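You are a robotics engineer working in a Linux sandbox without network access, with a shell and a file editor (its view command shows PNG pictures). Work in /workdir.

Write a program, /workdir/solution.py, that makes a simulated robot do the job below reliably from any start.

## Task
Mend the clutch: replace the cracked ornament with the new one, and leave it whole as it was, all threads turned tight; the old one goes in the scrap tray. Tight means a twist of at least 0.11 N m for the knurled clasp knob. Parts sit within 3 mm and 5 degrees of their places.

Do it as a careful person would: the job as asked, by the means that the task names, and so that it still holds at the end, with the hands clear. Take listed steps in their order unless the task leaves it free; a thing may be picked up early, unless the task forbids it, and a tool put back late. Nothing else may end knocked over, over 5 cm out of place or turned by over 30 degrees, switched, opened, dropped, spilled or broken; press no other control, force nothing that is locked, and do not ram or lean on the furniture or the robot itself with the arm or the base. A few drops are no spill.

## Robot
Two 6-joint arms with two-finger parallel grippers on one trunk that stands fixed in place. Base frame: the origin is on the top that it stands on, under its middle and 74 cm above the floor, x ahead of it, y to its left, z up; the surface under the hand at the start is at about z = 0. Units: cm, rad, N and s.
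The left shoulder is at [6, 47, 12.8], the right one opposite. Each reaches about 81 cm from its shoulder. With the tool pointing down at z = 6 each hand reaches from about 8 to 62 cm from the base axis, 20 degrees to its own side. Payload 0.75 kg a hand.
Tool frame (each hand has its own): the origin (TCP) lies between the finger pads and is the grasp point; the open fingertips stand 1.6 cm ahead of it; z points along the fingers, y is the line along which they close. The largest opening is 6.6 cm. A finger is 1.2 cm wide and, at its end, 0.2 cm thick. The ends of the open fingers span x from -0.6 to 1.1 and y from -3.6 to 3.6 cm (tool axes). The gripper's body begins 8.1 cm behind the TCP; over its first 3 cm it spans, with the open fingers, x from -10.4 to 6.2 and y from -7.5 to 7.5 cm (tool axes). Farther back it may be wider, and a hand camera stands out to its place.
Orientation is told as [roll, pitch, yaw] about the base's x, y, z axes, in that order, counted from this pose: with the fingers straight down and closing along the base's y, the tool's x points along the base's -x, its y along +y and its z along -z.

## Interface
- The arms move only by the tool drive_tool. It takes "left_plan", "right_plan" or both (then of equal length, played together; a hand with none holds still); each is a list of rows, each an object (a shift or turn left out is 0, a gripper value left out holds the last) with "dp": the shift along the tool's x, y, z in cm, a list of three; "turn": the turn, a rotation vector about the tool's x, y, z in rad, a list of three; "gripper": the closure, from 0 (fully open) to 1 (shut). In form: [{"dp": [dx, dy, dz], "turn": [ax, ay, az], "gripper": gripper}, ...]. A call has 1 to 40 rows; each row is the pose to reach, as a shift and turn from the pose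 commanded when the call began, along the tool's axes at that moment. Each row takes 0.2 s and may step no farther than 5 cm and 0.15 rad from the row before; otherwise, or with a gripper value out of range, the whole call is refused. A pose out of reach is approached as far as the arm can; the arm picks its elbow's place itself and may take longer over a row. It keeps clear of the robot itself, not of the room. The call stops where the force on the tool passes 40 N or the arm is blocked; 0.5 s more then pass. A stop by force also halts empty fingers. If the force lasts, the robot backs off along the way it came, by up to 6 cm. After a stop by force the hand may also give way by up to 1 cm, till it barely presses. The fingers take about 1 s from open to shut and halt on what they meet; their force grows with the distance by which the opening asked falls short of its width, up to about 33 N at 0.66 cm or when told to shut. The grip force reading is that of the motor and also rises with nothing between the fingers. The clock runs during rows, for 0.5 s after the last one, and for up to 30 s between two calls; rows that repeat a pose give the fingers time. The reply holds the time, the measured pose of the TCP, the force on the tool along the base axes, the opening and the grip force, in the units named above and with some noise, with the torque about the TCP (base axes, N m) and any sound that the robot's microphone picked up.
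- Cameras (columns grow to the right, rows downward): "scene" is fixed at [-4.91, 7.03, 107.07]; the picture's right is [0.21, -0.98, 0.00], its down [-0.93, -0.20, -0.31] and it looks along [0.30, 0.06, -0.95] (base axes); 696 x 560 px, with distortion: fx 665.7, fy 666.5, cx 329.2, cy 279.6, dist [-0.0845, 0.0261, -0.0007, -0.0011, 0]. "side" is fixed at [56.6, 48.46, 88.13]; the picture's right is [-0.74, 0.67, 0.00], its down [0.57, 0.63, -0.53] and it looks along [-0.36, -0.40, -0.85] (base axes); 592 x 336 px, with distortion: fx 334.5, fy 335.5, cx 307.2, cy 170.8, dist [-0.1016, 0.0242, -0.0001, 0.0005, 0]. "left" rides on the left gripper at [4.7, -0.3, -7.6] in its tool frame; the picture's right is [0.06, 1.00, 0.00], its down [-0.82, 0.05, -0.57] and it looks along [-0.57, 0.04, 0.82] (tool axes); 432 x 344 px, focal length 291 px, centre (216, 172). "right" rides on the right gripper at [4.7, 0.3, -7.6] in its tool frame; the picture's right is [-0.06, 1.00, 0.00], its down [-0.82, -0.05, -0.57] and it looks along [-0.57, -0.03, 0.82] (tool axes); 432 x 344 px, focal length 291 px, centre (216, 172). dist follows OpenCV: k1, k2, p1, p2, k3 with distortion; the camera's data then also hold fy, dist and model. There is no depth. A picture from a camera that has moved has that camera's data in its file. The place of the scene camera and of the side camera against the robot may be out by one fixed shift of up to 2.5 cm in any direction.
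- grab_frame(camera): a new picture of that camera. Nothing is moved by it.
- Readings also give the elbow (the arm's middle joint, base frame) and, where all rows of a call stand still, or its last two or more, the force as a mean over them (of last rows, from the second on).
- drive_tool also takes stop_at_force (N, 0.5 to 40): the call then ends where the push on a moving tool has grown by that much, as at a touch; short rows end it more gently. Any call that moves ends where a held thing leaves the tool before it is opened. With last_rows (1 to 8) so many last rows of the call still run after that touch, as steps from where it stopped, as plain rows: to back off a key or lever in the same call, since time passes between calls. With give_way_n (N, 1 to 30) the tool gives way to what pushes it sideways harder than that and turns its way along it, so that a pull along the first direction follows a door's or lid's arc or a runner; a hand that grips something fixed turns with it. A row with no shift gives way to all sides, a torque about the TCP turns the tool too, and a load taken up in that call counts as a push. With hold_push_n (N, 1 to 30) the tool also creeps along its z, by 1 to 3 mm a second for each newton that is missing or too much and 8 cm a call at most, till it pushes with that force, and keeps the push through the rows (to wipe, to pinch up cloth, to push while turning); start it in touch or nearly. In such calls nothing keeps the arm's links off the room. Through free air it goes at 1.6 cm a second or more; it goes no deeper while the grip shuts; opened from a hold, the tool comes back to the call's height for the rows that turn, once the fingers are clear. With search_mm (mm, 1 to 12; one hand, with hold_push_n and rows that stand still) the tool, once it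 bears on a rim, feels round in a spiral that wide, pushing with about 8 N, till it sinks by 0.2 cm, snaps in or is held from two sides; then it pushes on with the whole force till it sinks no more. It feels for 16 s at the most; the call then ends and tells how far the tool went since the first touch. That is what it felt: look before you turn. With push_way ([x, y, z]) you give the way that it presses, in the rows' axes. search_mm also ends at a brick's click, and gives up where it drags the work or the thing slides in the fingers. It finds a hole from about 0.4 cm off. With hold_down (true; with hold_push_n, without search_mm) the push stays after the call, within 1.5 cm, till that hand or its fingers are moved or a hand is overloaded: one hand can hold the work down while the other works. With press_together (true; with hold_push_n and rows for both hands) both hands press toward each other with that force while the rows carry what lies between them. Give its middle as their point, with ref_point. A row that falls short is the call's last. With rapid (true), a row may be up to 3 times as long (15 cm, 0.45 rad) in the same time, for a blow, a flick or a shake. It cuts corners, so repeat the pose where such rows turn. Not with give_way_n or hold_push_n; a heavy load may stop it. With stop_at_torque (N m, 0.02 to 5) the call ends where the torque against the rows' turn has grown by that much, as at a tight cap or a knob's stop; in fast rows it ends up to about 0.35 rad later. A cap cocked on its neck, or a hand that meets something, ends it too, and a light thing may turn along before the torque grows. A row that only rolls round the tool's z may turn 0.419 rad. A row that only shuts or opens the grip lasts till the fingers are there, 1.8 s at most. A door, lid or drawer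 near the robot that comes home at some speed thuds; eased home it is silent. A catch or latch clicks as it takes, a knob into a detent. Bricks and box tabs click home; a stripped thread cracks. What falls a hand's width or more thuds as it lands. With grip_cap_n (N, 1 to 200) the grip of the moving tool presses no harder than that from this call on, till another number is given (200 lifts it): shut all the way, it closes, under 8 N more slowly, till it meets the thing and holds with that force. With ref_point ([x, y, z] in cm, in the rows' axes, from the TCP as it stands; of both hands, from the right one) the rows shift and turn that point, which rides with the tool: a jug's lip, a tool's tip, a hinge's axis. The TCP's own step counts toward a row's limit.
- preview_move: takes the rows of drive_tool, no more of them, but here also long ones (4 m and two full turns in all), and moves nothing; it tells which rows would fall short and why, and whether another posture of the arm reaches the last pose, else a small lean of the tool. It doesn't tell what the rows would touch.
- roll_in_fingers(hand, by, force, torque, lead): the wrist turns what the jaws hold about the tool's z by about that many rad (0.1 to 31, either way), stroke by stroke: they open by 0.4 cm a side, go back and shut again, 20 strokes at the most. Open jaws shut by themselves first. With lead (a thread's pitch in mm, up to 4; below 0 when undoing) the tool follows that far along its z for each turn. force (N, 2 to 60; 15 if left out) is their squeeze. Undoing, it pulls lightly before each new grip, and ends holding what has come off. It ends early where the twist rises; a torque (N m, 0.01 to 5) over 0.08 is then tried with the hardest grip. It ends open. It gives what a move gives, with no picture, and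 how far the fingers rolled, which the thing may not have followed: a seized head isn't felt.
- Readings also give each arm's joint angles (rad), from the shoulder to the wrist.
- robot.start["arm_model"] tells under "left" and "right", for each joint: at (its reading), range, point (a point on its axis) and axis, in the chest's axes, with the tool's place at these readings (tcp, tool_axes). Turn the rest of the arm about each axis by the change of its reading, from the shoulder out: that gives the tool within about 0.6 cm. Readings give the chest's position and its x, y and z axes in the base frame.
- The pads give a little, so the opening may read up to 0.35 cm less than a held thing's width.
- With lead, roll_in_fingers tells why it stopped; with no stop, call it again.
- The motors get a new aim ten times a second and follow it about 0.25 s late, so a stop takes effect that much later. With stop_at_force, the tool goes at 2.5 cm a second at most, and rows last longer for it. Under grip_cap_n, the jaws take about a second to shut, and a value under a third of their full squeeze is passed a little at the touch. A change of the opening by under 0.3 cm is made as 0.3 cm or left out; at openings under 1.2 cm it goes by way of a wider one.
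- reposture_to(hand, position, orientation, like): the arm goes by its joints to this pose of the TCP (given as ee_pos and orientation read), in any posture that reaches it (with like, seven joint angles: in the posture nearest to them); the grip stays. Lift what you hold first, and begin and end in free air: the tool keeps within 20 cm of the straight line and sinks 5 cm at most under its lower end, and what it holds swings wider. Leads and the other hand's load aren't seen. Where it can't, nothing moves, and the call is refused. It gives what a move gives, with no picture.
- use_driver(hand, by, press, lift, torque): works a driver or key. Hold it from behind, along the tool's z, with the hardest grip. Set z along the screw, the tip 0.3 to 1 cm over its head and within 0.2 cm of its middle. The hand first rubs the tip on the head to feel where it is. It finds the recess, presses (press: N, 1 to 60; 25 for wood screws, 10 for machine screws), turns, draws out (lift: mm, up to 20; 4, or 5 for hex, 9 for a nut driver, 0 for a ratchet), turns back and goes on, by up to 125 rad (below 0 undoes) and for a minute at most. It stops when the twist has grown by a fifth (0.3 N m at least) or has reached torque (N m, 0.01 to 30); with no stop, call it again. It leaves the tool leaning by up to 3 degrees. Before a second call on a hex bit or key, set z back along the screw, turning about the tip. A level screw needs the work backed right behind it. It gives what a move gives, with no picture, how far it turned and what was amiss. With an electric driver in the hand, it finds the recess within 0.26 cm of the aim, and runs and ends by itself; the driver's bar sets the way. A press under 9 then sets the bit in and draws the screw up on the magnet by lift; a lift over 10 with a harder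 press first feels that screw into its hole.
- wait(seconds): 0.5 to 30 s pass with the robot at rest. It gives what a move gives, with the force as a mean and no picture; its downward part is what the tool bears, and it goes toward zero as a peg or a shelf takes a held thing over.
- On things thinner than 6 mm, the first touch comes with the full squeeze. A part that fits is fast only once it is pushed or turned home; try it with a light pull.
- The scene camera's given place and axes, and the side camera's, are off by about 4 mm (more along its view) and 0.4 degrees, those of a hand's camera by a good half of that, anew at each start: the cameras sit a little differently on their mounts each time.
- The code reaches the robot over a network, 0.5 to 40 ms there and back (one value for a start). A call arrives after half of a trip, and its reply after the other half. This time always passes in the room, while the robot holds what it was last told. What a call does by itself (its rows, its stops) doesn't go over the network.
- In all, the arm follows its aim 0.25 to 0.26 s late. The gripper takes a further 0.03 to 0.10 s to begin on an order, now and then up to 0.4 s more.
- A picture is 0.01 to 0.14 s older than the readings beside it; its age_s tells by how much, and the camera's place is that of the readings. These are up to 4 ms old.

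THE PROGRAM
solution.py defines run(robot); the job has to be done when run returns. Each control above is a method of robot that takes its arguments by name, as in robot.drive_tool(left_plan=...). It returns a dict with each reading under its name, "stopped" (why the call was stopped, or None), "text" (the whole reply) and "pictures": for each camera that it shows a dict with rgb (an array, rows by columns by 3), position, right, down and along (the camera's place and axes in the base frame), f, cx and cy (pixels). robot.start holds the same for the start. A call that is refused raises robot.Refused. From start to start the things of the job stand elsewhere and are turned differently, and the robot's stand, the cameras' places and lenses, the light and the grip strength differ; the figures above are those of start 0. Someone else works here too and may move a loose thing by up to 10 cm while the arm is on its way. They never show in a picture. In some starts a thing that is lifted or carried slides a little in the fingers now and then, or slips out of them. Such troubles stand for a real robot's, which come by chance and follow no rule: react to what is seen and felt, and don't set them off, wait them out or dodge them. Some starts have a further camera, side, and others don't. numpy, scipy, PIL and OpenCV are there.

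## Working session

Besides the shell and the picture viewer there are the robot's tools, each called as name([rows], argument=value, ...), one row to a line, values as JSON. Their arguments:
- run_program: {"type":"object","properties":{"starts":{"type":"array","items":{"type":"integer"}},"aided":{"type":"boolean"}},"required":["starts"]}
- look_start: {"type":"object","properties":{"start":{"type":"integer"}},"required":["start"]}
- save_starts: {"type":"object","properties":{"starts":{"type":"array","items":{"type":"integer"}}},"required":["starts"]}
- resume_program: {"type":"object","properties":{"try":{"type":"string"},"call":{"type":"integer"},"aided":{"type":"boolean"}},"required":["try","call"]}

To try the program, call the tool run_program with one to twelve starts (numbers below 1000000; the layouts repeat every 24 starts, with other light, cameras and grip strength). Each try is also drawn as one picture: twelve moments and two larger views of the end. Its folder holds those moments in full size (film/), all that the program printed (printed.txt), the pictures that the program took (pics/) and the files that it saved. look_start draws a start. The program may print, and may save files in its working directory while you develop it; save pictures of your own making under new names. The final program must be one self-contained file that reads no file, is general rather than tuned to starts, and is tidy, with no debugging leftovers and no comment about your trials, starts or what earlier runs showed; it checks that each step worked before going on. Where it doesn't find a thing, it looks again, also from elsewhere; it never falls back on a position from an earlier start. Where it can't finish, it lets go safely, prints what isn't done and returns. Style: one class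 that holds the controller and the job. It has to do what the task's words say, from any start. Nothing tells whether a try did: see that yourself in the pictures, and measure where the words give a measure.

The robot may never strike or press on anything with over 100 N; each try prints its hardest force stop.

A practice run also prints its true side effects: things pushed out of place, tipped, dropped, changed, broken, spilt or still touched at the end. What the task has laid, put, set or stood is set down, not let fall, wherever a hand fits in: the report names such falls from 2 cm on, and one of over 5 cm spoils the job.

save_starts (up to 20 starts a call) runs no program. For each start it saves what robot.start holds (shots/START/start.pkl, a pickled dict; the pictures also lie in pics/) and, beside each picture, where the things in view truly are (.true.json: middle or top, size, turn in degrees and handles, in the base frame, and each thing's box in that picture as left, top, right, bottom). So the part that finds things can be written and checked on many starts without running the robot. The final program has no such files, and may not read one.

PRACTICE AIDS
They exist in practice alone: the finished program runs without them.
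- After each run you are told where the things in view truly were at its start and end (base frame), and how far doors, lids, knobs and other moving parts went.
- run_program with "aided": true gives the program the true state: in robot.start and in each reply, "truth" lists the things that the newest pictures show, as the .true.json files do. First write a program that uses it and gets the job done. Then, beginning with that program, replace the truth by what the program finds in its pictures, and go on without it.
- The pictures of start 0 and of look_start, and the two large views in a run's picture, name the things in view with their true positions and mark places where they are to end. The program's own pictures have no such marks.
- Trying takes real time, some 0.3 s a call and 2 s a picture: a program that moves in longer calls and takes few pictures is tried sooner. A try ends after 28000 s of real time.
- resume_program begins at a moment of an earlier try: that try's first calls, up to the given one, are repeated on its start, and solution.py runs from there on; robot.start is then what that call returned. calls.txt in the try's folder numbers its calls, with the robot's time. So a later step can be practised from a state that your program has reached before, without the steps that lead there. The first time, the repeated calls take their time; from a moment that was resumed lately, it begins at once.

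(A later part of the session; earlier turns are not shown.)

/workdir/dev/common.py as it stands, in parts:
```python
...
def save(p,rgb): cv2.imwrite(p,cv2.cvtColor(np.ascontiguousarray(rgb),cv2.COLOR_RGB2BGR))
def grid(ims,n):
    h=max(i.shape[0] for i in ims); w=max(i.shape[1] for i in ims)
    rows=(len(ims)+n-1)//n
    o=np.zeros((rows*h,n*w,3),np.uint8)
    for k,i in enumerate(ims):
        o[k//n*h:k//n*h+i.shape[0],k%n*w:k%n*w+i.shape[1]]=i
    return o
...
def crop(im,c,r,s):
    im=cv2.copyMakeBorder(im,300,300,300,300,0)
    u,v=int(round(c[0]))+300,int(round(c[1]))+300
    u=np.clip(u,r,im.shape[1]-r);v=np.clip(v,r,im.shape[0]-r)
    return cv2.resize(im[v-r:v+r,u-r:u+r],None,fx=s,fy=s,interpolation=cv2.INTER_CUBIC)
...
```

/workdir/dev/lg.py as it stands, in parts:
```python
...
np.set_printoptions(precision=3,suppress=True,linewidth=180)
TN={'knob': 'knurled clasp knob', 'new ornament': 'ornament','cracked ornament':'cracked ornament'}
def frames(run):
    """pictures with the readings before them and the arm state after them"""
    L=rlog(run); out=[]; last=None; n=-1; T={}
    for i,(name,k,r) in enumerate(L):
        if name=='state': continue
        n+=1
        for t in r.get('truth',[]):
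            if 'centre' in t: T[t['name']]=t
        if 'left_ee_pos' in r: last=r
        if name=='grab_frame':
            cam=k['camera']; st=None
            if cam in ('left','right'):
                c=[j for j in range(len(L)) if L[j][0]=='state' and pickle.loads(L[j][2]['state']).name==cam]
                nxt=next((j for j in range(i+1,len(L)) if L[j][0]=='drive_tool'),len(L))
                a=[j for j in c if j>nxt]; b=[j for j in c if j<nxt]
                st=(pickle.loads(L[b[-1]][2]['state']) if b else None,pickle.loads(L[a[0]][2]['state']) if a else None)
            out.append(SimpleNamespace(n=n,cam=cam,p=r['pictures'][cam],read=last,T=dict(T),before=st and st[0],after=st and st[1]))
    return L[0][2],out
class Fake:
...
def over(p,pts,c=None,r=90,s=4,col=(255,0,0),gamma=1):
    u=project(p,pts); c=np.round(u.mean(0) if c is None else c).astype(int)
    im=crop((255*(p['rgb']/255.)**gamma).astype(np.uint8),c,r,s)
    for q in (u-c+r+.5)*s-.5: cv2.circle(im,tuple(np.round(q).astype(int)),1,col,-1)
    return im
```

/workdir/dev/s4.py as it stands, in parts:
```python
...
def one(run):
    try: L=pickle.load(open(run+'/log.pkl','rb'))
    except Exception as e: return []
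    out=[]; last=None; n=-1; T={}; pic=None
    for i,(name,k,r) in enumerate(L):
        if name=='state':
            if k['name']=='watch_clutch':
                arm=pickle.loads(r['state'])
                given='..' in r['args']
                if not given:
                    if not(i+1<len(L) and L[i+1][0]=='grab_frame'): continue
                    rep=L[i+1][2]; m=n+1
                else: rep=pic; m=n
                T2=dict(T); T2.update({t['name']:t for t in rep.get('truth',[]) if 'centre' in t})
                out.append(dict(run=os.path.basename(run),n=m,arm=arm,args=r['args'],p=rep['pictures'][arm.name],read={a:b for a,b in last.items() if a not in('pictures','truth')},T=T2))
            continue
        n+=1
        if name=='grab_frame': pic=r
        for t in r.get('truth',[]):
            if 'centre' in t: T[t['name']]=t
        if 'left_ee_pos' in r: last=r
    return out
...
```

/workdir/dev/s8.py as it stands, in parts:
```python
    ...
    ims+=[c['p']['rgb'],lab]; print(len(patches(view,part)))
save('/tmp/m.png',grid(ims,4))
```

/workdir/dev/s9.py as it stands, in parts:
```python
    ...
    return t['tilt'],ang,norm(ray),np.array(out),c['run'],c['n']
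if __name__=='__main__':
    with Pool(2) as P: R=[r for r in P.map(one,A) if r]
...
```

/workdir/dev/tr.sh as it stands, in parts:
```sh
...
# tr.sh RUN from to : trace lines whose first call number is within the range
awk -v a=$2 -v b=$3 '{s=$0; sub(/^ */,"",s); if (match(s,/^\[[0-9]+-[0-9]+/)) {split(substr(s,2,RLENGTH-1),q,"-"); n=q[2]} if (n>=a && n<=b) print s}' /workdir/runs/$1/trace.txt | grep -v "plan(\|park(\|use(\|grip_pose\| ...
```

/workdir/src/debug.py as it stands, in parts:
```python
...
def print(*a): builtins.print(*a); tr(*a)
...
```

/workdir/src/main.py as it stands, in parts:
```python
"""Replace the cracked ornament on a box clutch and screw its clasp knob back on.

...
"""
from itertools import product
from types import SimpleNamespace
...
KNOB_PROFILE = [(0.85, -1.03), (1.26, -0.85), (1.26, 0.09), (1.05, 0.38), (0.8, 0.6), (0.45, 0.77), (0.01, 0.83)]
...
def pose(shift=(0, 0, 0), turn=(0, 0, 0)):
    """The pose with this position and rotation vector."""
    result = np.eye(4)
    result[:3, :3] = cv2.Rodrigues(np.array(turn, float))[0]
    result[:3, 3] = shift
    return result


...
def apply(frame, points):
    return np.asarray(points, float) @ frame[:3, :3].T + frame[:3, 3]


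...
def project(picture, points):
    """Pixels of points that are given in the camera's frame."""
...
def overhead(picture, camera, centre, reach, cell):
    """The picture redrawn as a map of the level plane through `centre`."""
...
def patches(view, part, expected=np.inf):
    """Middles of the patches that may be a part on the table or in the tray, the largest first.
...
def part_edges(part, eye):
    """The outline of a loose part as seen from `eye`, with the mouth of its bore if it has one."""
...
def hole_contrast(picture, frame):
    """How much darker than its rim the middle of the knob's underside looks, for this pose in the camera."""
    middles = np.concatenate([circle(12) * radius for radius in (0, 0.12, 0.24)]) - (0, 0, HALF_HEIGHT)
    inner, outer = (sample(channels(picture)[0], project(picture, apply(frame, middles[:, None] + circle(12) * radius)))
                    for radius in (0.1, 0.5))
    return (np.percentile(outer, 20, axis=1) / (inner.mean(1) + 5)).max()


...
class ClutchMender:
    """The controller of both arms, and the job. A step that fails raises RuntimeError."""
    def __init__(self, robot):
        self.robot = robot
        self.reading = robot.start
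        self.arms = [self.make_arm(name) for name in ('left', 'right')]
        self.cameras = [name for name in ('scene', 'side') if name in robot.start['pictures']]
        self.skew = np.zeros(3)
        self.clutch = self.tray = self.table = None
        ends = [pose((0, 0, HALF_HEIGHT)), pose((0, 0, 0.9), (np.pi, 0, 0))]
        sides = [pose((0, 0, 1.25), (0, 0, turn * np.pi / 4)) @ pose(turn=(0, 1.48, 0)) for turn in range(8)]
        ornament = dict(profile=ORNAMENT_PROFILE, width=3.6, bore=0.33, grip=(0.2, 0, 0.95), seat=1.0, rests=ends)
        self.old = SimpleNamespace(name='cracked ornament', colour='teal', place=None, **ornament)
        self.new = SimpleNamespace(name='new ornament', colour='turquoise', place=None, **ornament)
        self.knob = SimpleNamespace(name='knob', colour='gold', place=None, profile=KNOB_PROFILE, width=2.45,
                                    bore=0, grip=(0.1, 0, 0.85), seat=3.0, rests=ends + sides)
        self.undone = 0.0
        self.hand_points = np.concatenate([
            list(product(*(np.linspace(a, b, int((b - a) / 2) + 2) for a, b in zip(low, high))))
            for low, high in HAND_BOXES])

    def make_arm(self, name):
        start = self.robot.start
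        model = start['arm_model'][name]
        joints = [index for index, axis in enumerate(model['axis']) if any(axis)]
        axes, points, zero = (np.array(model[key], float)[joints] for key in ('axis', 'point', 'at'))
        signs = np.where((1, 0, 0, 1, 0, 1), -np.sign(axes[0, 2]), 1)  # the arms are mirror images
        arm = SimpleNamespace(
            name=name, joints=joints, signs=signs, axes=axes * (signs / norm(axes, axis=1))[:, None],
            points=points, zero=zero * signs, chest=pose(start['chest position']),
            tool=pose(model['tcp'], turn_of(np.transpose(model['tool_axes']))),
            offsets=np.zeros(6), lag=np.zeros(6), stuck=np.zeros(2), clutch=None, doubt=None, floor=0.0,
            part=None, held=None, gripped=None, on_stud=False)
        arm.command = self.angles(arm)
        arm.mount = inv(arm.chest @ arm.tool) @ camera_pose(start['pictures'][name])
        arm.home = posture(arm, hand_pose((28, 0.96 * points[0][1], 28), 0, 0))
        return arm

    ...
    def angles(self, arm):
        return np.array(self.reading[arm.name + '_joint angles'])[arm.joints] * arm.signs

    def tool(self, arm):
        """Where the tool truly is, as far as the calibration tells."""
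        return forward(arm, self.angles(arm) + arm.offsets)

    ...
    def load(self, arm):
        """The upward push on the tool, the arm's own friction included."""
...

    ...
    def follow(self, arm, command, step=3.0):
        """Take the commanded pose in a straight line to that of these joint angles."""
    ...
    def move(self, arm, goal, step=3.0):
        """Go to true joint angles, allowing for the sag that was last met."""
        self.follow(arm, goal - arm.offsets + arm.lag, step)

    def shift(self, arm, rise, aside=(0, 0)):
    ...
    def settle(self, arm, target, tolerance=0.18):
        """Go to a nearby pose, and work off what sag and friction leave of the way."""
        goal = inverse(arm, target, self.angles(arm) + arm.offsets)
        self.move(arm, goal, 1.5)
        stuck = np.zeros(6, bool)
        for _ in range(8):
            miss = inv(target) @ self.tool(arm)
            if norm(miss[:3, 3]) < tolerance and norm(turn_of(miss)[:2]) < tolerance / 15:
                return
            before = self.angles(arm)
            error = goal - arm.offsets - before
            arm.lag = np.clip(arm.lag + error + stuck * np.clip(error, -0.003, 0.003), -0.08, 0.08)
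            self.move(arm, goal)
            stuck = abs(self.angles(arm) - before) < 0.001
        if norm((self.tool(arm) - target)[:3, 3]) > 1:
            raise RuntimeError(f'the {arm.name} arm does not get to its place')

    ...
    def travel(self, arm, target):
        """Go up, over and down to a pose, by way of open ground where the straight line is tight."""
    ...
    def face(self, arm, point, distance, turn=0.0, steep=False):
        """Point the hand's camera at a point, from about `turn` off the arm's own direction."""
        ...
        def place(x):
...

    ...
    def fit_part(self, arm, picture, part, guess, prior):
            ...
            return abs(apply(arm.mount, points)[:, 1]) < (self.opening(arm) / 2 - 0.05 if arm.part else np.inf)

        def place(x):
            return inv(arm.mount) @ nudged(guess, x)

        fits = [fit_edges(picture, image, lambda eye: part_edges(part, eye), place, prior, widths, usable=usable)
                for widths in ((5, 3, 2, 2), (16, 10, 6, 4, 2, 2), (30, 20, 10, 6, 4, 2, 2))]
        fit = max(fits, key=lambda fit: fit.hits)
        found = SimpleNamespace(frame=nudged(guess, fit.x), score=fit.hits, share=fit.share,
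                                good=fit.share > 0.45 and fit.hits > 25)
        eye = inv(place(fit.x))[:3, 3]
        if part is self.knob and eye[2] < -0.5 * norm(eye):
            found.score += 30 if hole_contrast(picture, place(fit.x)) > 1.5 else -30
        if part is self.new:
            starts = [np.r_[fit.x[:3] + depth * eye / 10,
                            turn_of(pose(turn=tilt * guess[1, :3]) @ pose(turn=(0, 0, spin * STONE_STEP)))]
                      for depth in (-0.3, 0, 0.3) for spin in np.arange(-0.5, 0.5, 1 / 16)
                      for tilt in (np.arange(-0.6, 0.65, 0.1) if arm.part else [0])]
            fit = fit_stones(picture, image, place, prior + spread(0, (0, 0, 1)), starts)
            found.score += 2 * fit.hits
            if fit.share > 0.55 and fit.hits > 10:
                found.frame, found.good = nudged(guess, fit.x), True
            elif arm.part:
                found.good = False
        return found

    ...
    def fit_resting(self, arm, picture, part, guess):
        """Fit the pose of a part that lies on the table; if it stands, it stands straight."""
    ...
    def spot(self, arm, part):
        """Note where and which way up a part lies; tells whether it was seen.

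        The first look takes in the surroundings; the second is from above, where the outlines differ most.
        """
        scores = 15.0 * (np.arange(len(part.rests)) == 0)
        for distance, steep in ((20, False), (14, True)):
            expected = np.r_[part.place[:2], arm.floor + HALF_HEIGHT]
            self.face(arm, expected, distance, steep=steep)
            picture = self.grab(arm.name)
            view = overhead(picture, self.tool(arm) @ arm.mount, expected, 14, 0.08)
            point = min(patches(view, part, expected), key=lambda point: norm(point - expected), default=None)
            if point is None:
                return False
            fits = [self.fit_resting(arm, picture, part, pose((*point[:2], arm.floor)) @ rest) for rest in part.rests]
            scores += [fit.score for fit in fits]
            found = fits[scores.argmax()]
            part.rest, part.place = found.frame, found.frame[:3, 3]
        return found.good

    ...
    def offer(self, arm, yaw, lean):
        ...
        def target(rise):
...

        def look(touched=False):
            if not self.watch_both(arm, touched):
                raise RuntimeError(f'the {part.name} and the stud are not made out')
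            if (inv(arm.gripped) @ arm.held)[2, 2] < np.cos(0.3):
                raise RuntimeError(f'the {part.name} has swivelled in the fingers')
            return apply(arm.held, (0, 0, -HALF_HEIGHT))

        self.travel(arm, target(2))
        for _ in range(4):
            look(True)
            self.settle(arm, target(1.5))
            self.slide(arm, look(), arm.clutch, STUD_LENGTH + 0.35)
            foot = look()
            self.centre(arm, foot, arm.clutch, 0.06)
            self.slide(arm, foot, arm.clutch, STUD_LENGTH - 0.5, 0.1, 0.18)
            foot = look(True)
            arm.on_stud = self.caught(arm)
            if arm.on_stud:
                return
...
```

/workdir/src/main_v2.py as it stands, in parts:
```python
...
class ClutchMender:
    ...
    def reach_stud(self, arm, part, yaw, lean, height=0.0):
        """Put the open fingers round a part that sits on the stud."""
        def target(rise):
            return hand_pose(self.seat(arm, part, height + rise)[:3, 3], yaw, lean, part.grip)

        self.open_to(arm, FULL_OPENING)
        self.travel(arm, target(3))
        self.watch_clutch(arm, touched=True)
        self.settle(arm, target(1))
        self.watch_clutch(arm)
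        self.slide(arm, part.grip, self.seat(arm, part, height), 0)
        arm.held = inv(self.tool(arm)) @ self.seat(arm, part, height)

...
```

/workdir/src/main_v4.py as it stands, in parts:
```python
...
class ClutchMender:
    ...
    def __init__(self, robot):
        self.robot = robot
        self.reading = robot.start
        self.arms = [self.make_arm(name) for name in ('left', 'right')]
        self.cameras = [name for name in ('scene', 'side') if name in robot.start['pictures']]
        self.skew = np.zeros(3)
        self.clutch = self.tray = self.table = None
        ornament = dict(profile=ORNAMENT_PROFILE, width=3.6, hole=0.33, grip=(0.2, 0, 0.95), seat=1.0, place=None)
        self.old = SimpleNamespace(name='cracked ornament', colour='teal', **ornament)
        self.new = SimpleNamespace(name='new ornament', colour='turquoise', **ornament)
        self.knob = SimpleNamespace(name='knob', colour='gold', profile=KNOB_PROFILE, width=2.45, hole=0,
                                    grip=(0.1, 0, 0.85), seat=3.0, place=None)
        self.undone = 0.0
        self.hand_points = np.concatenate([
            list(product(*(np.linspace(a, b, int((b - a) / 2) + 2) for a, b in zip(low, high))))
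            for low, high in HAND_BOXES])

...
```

```bash
cd /workdir/dev; cat > s11.py <<'EOF'
# spot with two looks: collect from runs >= 28
from lg import *
import glob,os
def cases(run):
    L=pickle.load(open(run+'/log.pkl','rb')); out=[]; last=None; n=-1; T={}; want=0
    for i,(name,k,r) in enumerate(L):
        if name=='state':
            want=0
            if k['name']=='spot': arm=pickle.loads(r['state']); part=r['args'].strip('[]'); want=2; cur=[]; out.append(cur)
            continue
        n+=1
        for t in r.get('truth',[]):
            if 'centre' in t: T[t['name']]=t
        if 'left_ee_pos' in r: last=r
        if name=='grab_frame' and want and k['camera']==arm.name:
            want-=1; cur.append(dict(run=os.path.basename(run),n=n,arm=arm,part=part,p=r['pictures'][arm.name],read={a:b for a,b in last.items() if a not in('pictures','truth')},T=dict(T)))
    return out
st=load(0)[0]
def score(c):
    job=ClutchMender(Fake(st)); job.reading=c['read']; arm=c['arm']; part={p.name:p for p in (job.knob,job.old,job.new)}[c['part']]; t=c['T'].get(TN[c['part']]); p=c['p']
    cam=job.tool(arm)@arm.mount; off=(arm.clutch[:3,3]-c['T']['box clutch']['centre'])*(1,1,0)
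    e=np.r_[t['centre'][:2],arm.floor+1]+off
    view=overhead(p,cam,e,14,0.08); P=sorted(patches(view,part,e),key=lambda p:norm(p-e))
    if not len(P): return None
    fits=[job.fit_resting(arm,p,part,pose((*P[0][:2],arm.floor))@rest) for rest in part.rests]
    ray=P[0]-cam[:3,3]
    return SimpleNamespace(s=np.array([f.score for f in fits]),fr=[inv(cam)@f.frame for f in fits],ang=np.degrees(np.arccos(-ray[2]/norm(ray))),z=[f.frame[2,3]-arm.floor for f in fits],good=[f.good for f in fits],hole=hole_contrast(p,inv(cam)@fits[1].frame) if part is job.knob else 0,part=part)
if __name__=='__main__':
    ims=[]
    for run in sorted(glob.glob('/workdir/runs/'+sys.argv[1]+'*')):
        for cur in cases(run):
            if cur[0]['part']=='cracked ornament': continue
            t=cur[0]['T'].get(TN[cur[0]['part']]); s=f"{cur[0]['run']} {cur[0]['n']} {cur[0]['part'][:4]} tilt {t['tilt']}:"
            for c in cur:
                r=score(c)
                s+=' | None' if r is None else f" | ang {r.ang:.0f} up {r.s[0]:.0f} down {r.s[1]:.0f} side {r.s[2:].max() if len(r.s)>2 else 0:.0f} hole {r.hole:.2f} z {r.z[0]:.1f} {r.z[1]:.1f}"
                if r is not None and t['tilt']>150 or r is None: ims.append(crop(c['p']['rgb'],project(c['p'],r.fr[1][:3,3]),40,4) if r else c['p']['rgb'])
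            print(s)
    if ims: save('/tmp/m.png',grid(ims,4))
EOF
python3 s11.py 028
```

```text
028_start44 170 new  tilt 0: | ang 27 up 111 down 87 side 0 hole 0.00 z 0.9 0.6 | ang 6 up 126 down 97 side 0 hole 0.00 z 1.0 0.6
028_start44 227 knob tilt 0: | ang 28 up 55 down 34 side 63 hole 1.03 z 1.0 0.8 | None
028_start44 245 knob tilt 0: | ang 28 up 52 down 27 side 62 hole 1.08 z 1.0 0.6 | ang 6 up 55 down 25 side 48 hole 1.18 z 1.4 0.9
028_start47 192 new  tilt 0: | ang 31 up 108 down 86 side 0 hole 0.00 z 1.3 0.8 | ang 19 up 110 down 95 side 0 hole 0.00 z 1.2 0.7
028_start47 257 knob tilt 0: | ang 30 up 58 down 35 side 72 hole 1.01 z 1.5 1.0 | ang 8 up 75 down 27 side 45 hole 1.01 z 0.8 1.0
028_start53 201 new  tilt 0: | ang 44 up 105 down 80 side 0 hole 0.00 z 1.0 0.4 | ang 41 up 98 down 72 side 0 hole 0.00 z 0.9 0.4
028_start53 268 knob tilt 0: | ang 29 up 64 down 29 side 69 hole 1.01 z 0.8 0.4 | ang 5 up 47 down 30 side 44 hole 1.10 z 1.3 0.9
028_start54 190 new  tilt 0: | ang 31 up 107 down 88 side 0 hole 0.00 z 1.0 0.6 | ang 20 up 116 down 92 side 0 hole 0.00 z 1.1 0.6
028_start54 256 knob tilt 0: | ang 30 up 68 down 45 side 66 hole 0.83 z 1.3 0.6 | ang 6 up 44 down 23 side 42 hole 1.20 z 1.6 1.0
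028_start55 201 new  tilt 0: | ang 34 up 107 down 86 side 0 hole 0.00 z 1.1 0.6 | ang 10 up 124 down 99 side 0 hole 0.00 z 1.2 0.7
028_start55 265 knob tilt 0: | ang 28 up 73 down 43 side 68 hole 0.72 z 0.7 0.1 | ang 5 up 69 down 45 side 43 hole 0.84 z 0.8 0.2
028_start56 181 new  tilt 0: | ang 31 up 98 down 90 side 0 hole 0.00 z 1.1 0.6 | ang 8 up 129 down 100 side 0 hole 0.00 z 1.2 0.7
028_start56 279 knob tilt 0: | ang 28 up 74 down 43 side 61 hole 0.78 z 0.9 0.2 | ang 6 up 58 down 28 side 46 hole 0.94 z 1.2 0.6
028_start57 153 new  tilt 0: | ang 30 up 108 down 80 side 0 hole 0.00 z 1.2 0.9 | ang 19 up 112 down 90 side 0 hole 0.00 z 1.3 0.8
028_start57 222 knob tilt 0: | ang 29 up 78 down 50 side 75 hole 0.75 z 0.9 0.2 | ang 6 up 69 down 43 side 46 hole 0.98 z 1.2 0.6
028_start57 237 knob tilt 0: | ang 42 up 80 down 50 side 73 hole 0.72 z 0.8 0.2 | ang 5 up 60 down 40 side 45 hole 0.82 z 1.2 0.6
028_start57 246 knob tilt 0: | ang 31 up 79 down 49 side 74 hole 0.74 z 0.9 0.2 | ang 5 up 68 down 46 side 50 hole 0.84 z 1.3 0.7
028_start58 167 new  tilt 0: | ang 30 up 104 down 80 side 0 hole 0.00 z 1.0 0.5 | ang 29 up 96 down 78 side 0 hole 0.00 z 1.0 0.5
028_start58 235 knob tilt 0: | ang 29 up 77 down 49 side 72 hole 0.80 z 0.7 0.0 | ang 5 up 56 down 22 side 43 hole 1.04 z 0.8 0.2
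028_start59 156 new  tilt 0: | ang 42 up 111 down 87 side 0 hole 0.00 z 1.2 0.8 | ang 44 up 109 down 85 side 0 hole 0.00 z 1.2 0.8
028_start59 220 knob tilt 0: | ang 29 up 77 down 45 side 71 hole 0.79 z 1.2 0.5 | ang 4 up 59 down 32 side 42 hole 1.02 z 1.3 0.7
028_start59 259 knob tilt 170: | ang 30 up 76 down 109 side 75 hole 3.91 z 1.3 0.9 | ang 7 up 56 down 33 side 46 hole 1.43 z 1.9 1.2
028_start59 419 knob tilt 180: | ang 30 up 75 down 106 side 67 hole 3.41 z 1.7 1.1 | ang 8 up 59 down 91 side 40 hole 1.74 z 1.6 0.9
028_start59 471 knob tilt 179: | ang 32 up 70 down 101 side 65 hole 2.45 z 1.4 0.9 | ang 8 up 60 down 27 side 44 hole 1.12 z 1.1 0.9
028_start59 518 knob tilt 180: | ang 31 up 75 down 106 side 73 hole 2.83 z 1.4 0.7 | ang 7 up 57 down 27 side 48 hole 1.35 z 1.3 0.6
028_start59 660 knob tilt 180: | ang 31 up 78 down 108 side 71 hole 2.80 z 1.7 0.9 | ang 8 up 63 down 90 side 41 hole 1.51 z 1.4 0.6
028_start59 704 knob tilt 90: | ang 32 up 39 down 8 side 72 hole 0.80 z 0.9 0.6 | ang 18 up 36 down 8 side 66 hole 0.80 z 0.6 0.6
028_start59 742 knob tilt 0: | ang 31 up 78 down 48 side 75 hole 0.76 z 1.0 0.3 | ang 7 up 61 down 30 side 48 hole 1.14 z 1.2 0.5
028_start60 164 new  tilt 0: | ang 28 up 112 down 84 side 0 hole 0.00 z 1.0 0.6 | ang 7 up 118 down 99 side 0 hole 0.00 z 1.0 0.5
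028_start60 232 knob tilt 0: | ang 28 up 48 down 18 side 53 hole 1.01 z 1.1 0.8 | ang 9 up 62 down 39 side 53 hole 1.21 z 1.5 1.0
028_start61 189 new  tilt 0: | ang 32 up 107 down 85 side 0 hole 0.00 z 1.2 0.6 | ang 6 up 131 down 98 side 0 hole 0.00 z 1.2 0.7
028_start61 255 knob tilt 0: | ang 30 up 75 down 44 side 59 hole 0.77 z 1.1 0.2 | ang 6 up 57 down 31 side 43 hole 0.96 z 1.1 0.6
028_start62 190 new  tilt 0: | ang 33 up 116 down 85 side 0 hole 0.00 z 1.2 0.6 | ang 8 up 128 down 97 side 0 hole 0.00 z 1.3 0.8
028_start62 267 knob tilt 0: | ang 30 up 73 down 44 side 66 hole 0.87 z 1.0 0.3 | ang 6 up 62 down 34 side 47 hole 1.15 z 1.6 0.9
```

```bash
cd /workdir/dev; cat > s12.py <<'EOF'
from s11 import *
ims=[]
for run,ns in (('028_start44',(227,245)),('028_start53',(268,)),('028_start54',(256,)),('028_start60',(232,)),('028_start59',(259,471,518,704))):
    for cur in cases('/workdir/runs/'+run):
        if cur[0]['n'] in ns:
            c=cur[1]; r=score(c); p=c['p']
            if r is None: ims+=[cv2.resize(p['rgb'],(320,255))]*1; continue
            for k in (0,2+int(np.argmax(r.s[2:]))):
                fr=r.fr[k]; ims.append(over(p,apply(fr,part_edges(r.part,inv(fr)[:3,3])[:,0]),r=40,s=4,col=(0,0,255)))
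save('/tmp/m.png',grid(ims[1:]+ims[:1],6))
EOF
python3 s12.py
```

```text
(no output)
```

View /tmp/m.png

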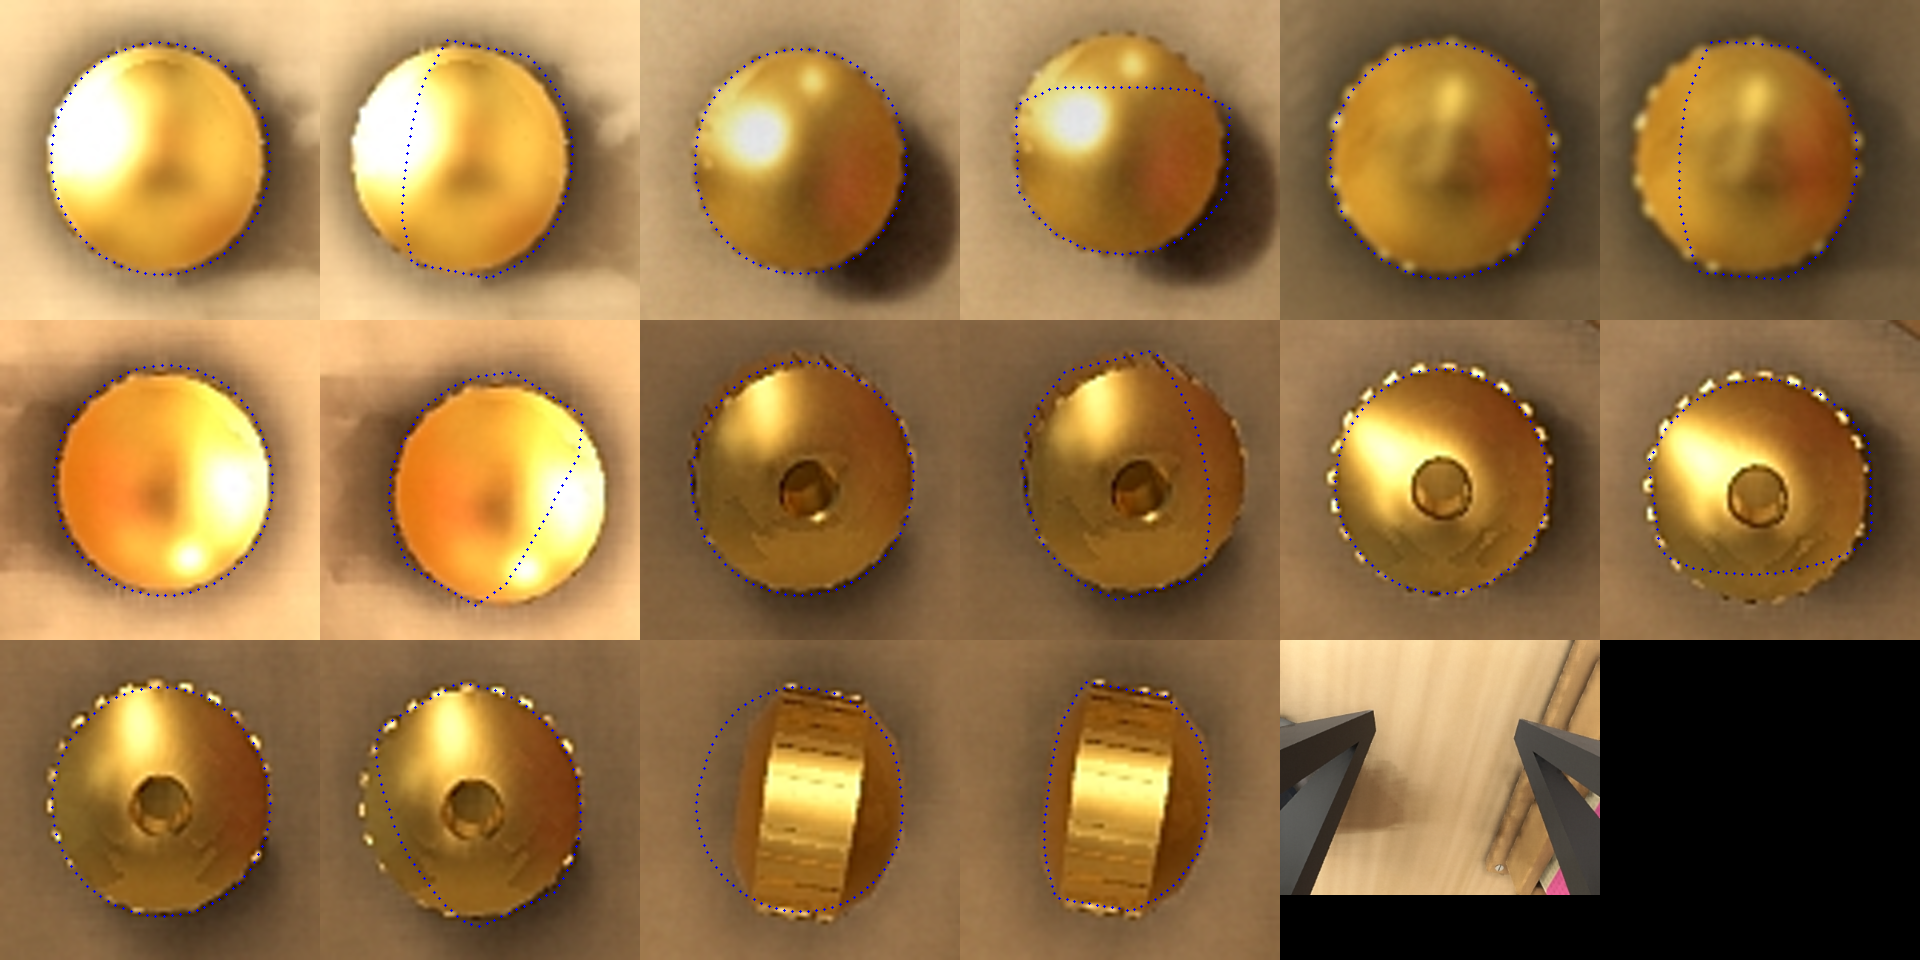

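```bash
cd /workdir/src; python3 - <<'EOF'
s=open('main.py').read()
def rep(a,b):
    global s
    assert s.count(a)==1,(s.count(a),a); s=s.replace(a,b)
rep("score=fit.hits, share=fit.share,","score=fit.hits + len(fit.miss), share=fit.share,")
rep('''        if part is self.knob and eye[2] < -0.5 * norm(eye):
            found.score += 30 if hole_contrast(picture, place(fit.x)) > 1.5 else -30
''','''        if part is self.knob and -0.94 < eye[2] / norm(eye) < -0.5:
            found.score += 70 if hole_contrast(picture, place(fit.x)) > 1.5 else -70
''')
rep("found.score += 2 * fit.hits","found.score += 4 * fit.hits")
rep("scores = 15.0 * (np.arange(len(part.rests)) == 0)\n","scores = 20.0 * (np.arange(len(part.rests)) == 0)\n        turn = next(part.turns)\n")
rep("self.face(arm, expected, distance, steep=steep)","self.face(arm, expected, distance, turn, steep)")
rep("from itertools import product","from itertools import cycle, product")
rep('''        self.undone = 0.0
        self.hand_points''','''        for part in (self.old, self.new, self.knob):
            part.place, part.turns = None, cycle((0, 0.8, -0.8))
        self.undone = 0.0
        self.hand_points''')
rep("colour='teal', place=None, **ornament","colour='teal', **ornament")
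rep("colour='turquoise', place=None, **ornament","colour='turquoise', **ornament")
rep('''colour='gold', place=None, profile=KNOB_PROFILE, width=2.45,
                                    bore=0, grip=(0.1, 0, 0.85), seat=3.0, rests=ends + sides)''','''colour='gold', profile=KNOB_PROFILE, width=2.45, bore=0,
                                    grip=(0.1, 0, 0.85), seat=3.0, rests=ends + sides)''')
# measured lag
rep("offsets=np.zeros(6), lag=np.zeros(6), stuck","offsets=np.zeros(6), stuck")
rep('''        """Go to true joint angles, allowing for the sag that was last met."""
        self.follow(arm, goal - arm.offsets + arm.lag, step)
''','''        """Go to true joint angles, allowing for the sag that the arm has now."""
        self.follow(arm, goal - arm.offsets + np.clip(arm.command - self.angles(arm), -0.08, 0.08), step)
''')
rep('''        self.move(arm, goal, 1.5)
        stuck = np.zeros(6, bool)
        for _ in range(8):
''','''        stuck = np.zeros(6, bool)
        for _ in range(9):
''')
rep('''            error = goal - arm.offsets - before
            arm.lag = np.clip(arm.lag + error + stuck * np.clip(error, -0.003, 0.003), -0.08, 0.08)
            self.move(arm, goal)
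''','''            self.move(arm, goal + stuck * np.clip(goal - arm.offsets - before, -0.003, 0.003), 1.5)
''')
rep("self.travel(arm, target(2))","self.travel(arm, target(3))")
rep("self.settle(arm, target(1.5))","self.settle(arm, target(1.8))")
open('main.py','w').write(s)
EOF
python3 -c "
import itertools,pickle
try: pickle.dumps(itertools.cycle((1,2))); print('pickles')
except Exception as e: print(e)"; cd ../dev; python3 s11.py 028 | awk '{print $1,$2,$3,$4,$5,$6,$8,$9,$11,$13,$15,"|",$22,$24,$26,$28}' | sed 's/028_start//' | paste - -; python3 s2.py >/dev/null; python3 - <<'EOF'
from s2 import *
R=pickle.load(open('/tmp/spotfits.pkl','rb'))
for lo,hi,name in ((0,20,'standing'),(60,120,'side'),(150,181,'down')):
    S=np.array([[r[0][0],r[0][1],max(r[0][2:]),r[2]] for c,r in zip(C,R) if r and lo<=c['T'][TN['knob']]['tilt']<hi and r[2]>24])
    print(name,len(S),'up-down',np.percentile(S[:,0]-S[:,1],[0,10,50,90,100]),'up-side',np.percentile(S[:,0]-S[:,2],[0,10,50,90,100]),'down-side',np.percentile(S[:,1]-S[:,2],[0,50,100]))
EOF
```

```text
pickles
44 170 new tilt 0: | 27 up down side hole | 6 256 199 0	44 227 knob tilt 0: | 28 up down side hole |    
44 245 knob tilt 0: | 28 up down side hole | 6 117 121 109	47 192 new tilt 0: | 31 up down side hole | 19 236 199 0
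47 257 knob tilt 0: | 30 up down side hole | 8 150 126 109	53 201 new tilt 0: | 44 up down side hole | 41 215 162 0
53 268 knob tilt 0: | 29 up down side hole | 5 124 132 100	54 190 new tilt 0: | 31 up down side hole | 20 243 192 0
54 256 knob tilt 0: | 30 up down side hole | 6 115 119 99	55 201 new tilt 0: | 34 up down side hole | 10 260 201 0
55 265 knob tilt 0: | 28 up down side hole | 5 149 155 102	56 181 new tilt 0: | 31 up down side hole | 8 265 202 0
56 279 knob tilt 0: | 28 up down side hole | 6 134 128 103	57 153 new tilt 0: | 30 up down side hole | 19 236 187 0
57 222 knob tilt 0: | 29 up down side hole | 6 149 153 107	57 237 knob tilt 0: | 42 up down side hole | 5 140 150 109
57 246 knob tilt 0: | 31 up down side hole | 5 148 156 111	58 167 new tilt 0: | 30 up down side hole | 29 218 174 0
58 235 knob tilt 0: | 29 up down side hole | 5 136 132 97	59 156 new tilt 0: | 42 up down side hole | 44 225 182 0
59 220 knob tilt 0: | 29 up down side hole | 4 139 142 99	59 259 knob tilt 170: | 30 up down side hole | 7 128 142 105
59 419 knob tilt 180: | 30 up down side hole | 8 133 136 100	59 471 knob tilt 179: | 32 up down side hole | 8 134 127 105
59 518 knob tilt 180: | 31 up down side hole | 7 132 136 107	59 660 knob tilt 180: | 31 up down side hole | 8 139 136 105
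59 704 knob tilt 90: | 32 up down side hole | 18 84 80 144	59 742 knob tilt 0: | 31 up down side hole | 7 141 140 107
60 164 new tilt 0: | 28 up down side hole | 7 245 202 0	60 232 knob tilt 0: | 28 up down side hole | 9 134 140 115
61 189 new tilt 0: | 32 up down side hole | 6 267 199 0	61 255 knob tilt 0: | 30 up down side hole | 6 137 140 100
62 190 new tilt 0: | 33 up down side hole | 8 262 196 0	62 267 knob tilt 0: | 30 up down side hole | 6 141 142 107
standing 75 up-down [58.  62.4 69.  71.6 81. ] up-side [-21.  -10.6   3.   10.6  26. ] down-side [-82. -66. -45.]
side 36 up-down [25. 67. 71. 75. 84.] up-side [-66.  -61.5 -51.  -37.5  -6. ] down-side [-142. -122.  -79.]
down 8 up-down [-82.  -82.  -72.  -68.5 -65. ] up-side [-16.  -15.3   5.5  14.5  18. ] down-side [58. 74. 91.]<string>:3: DeprecationWarning: Pickle, copy, and deepcopy support will be removed from itertools in Python 3.14.
```

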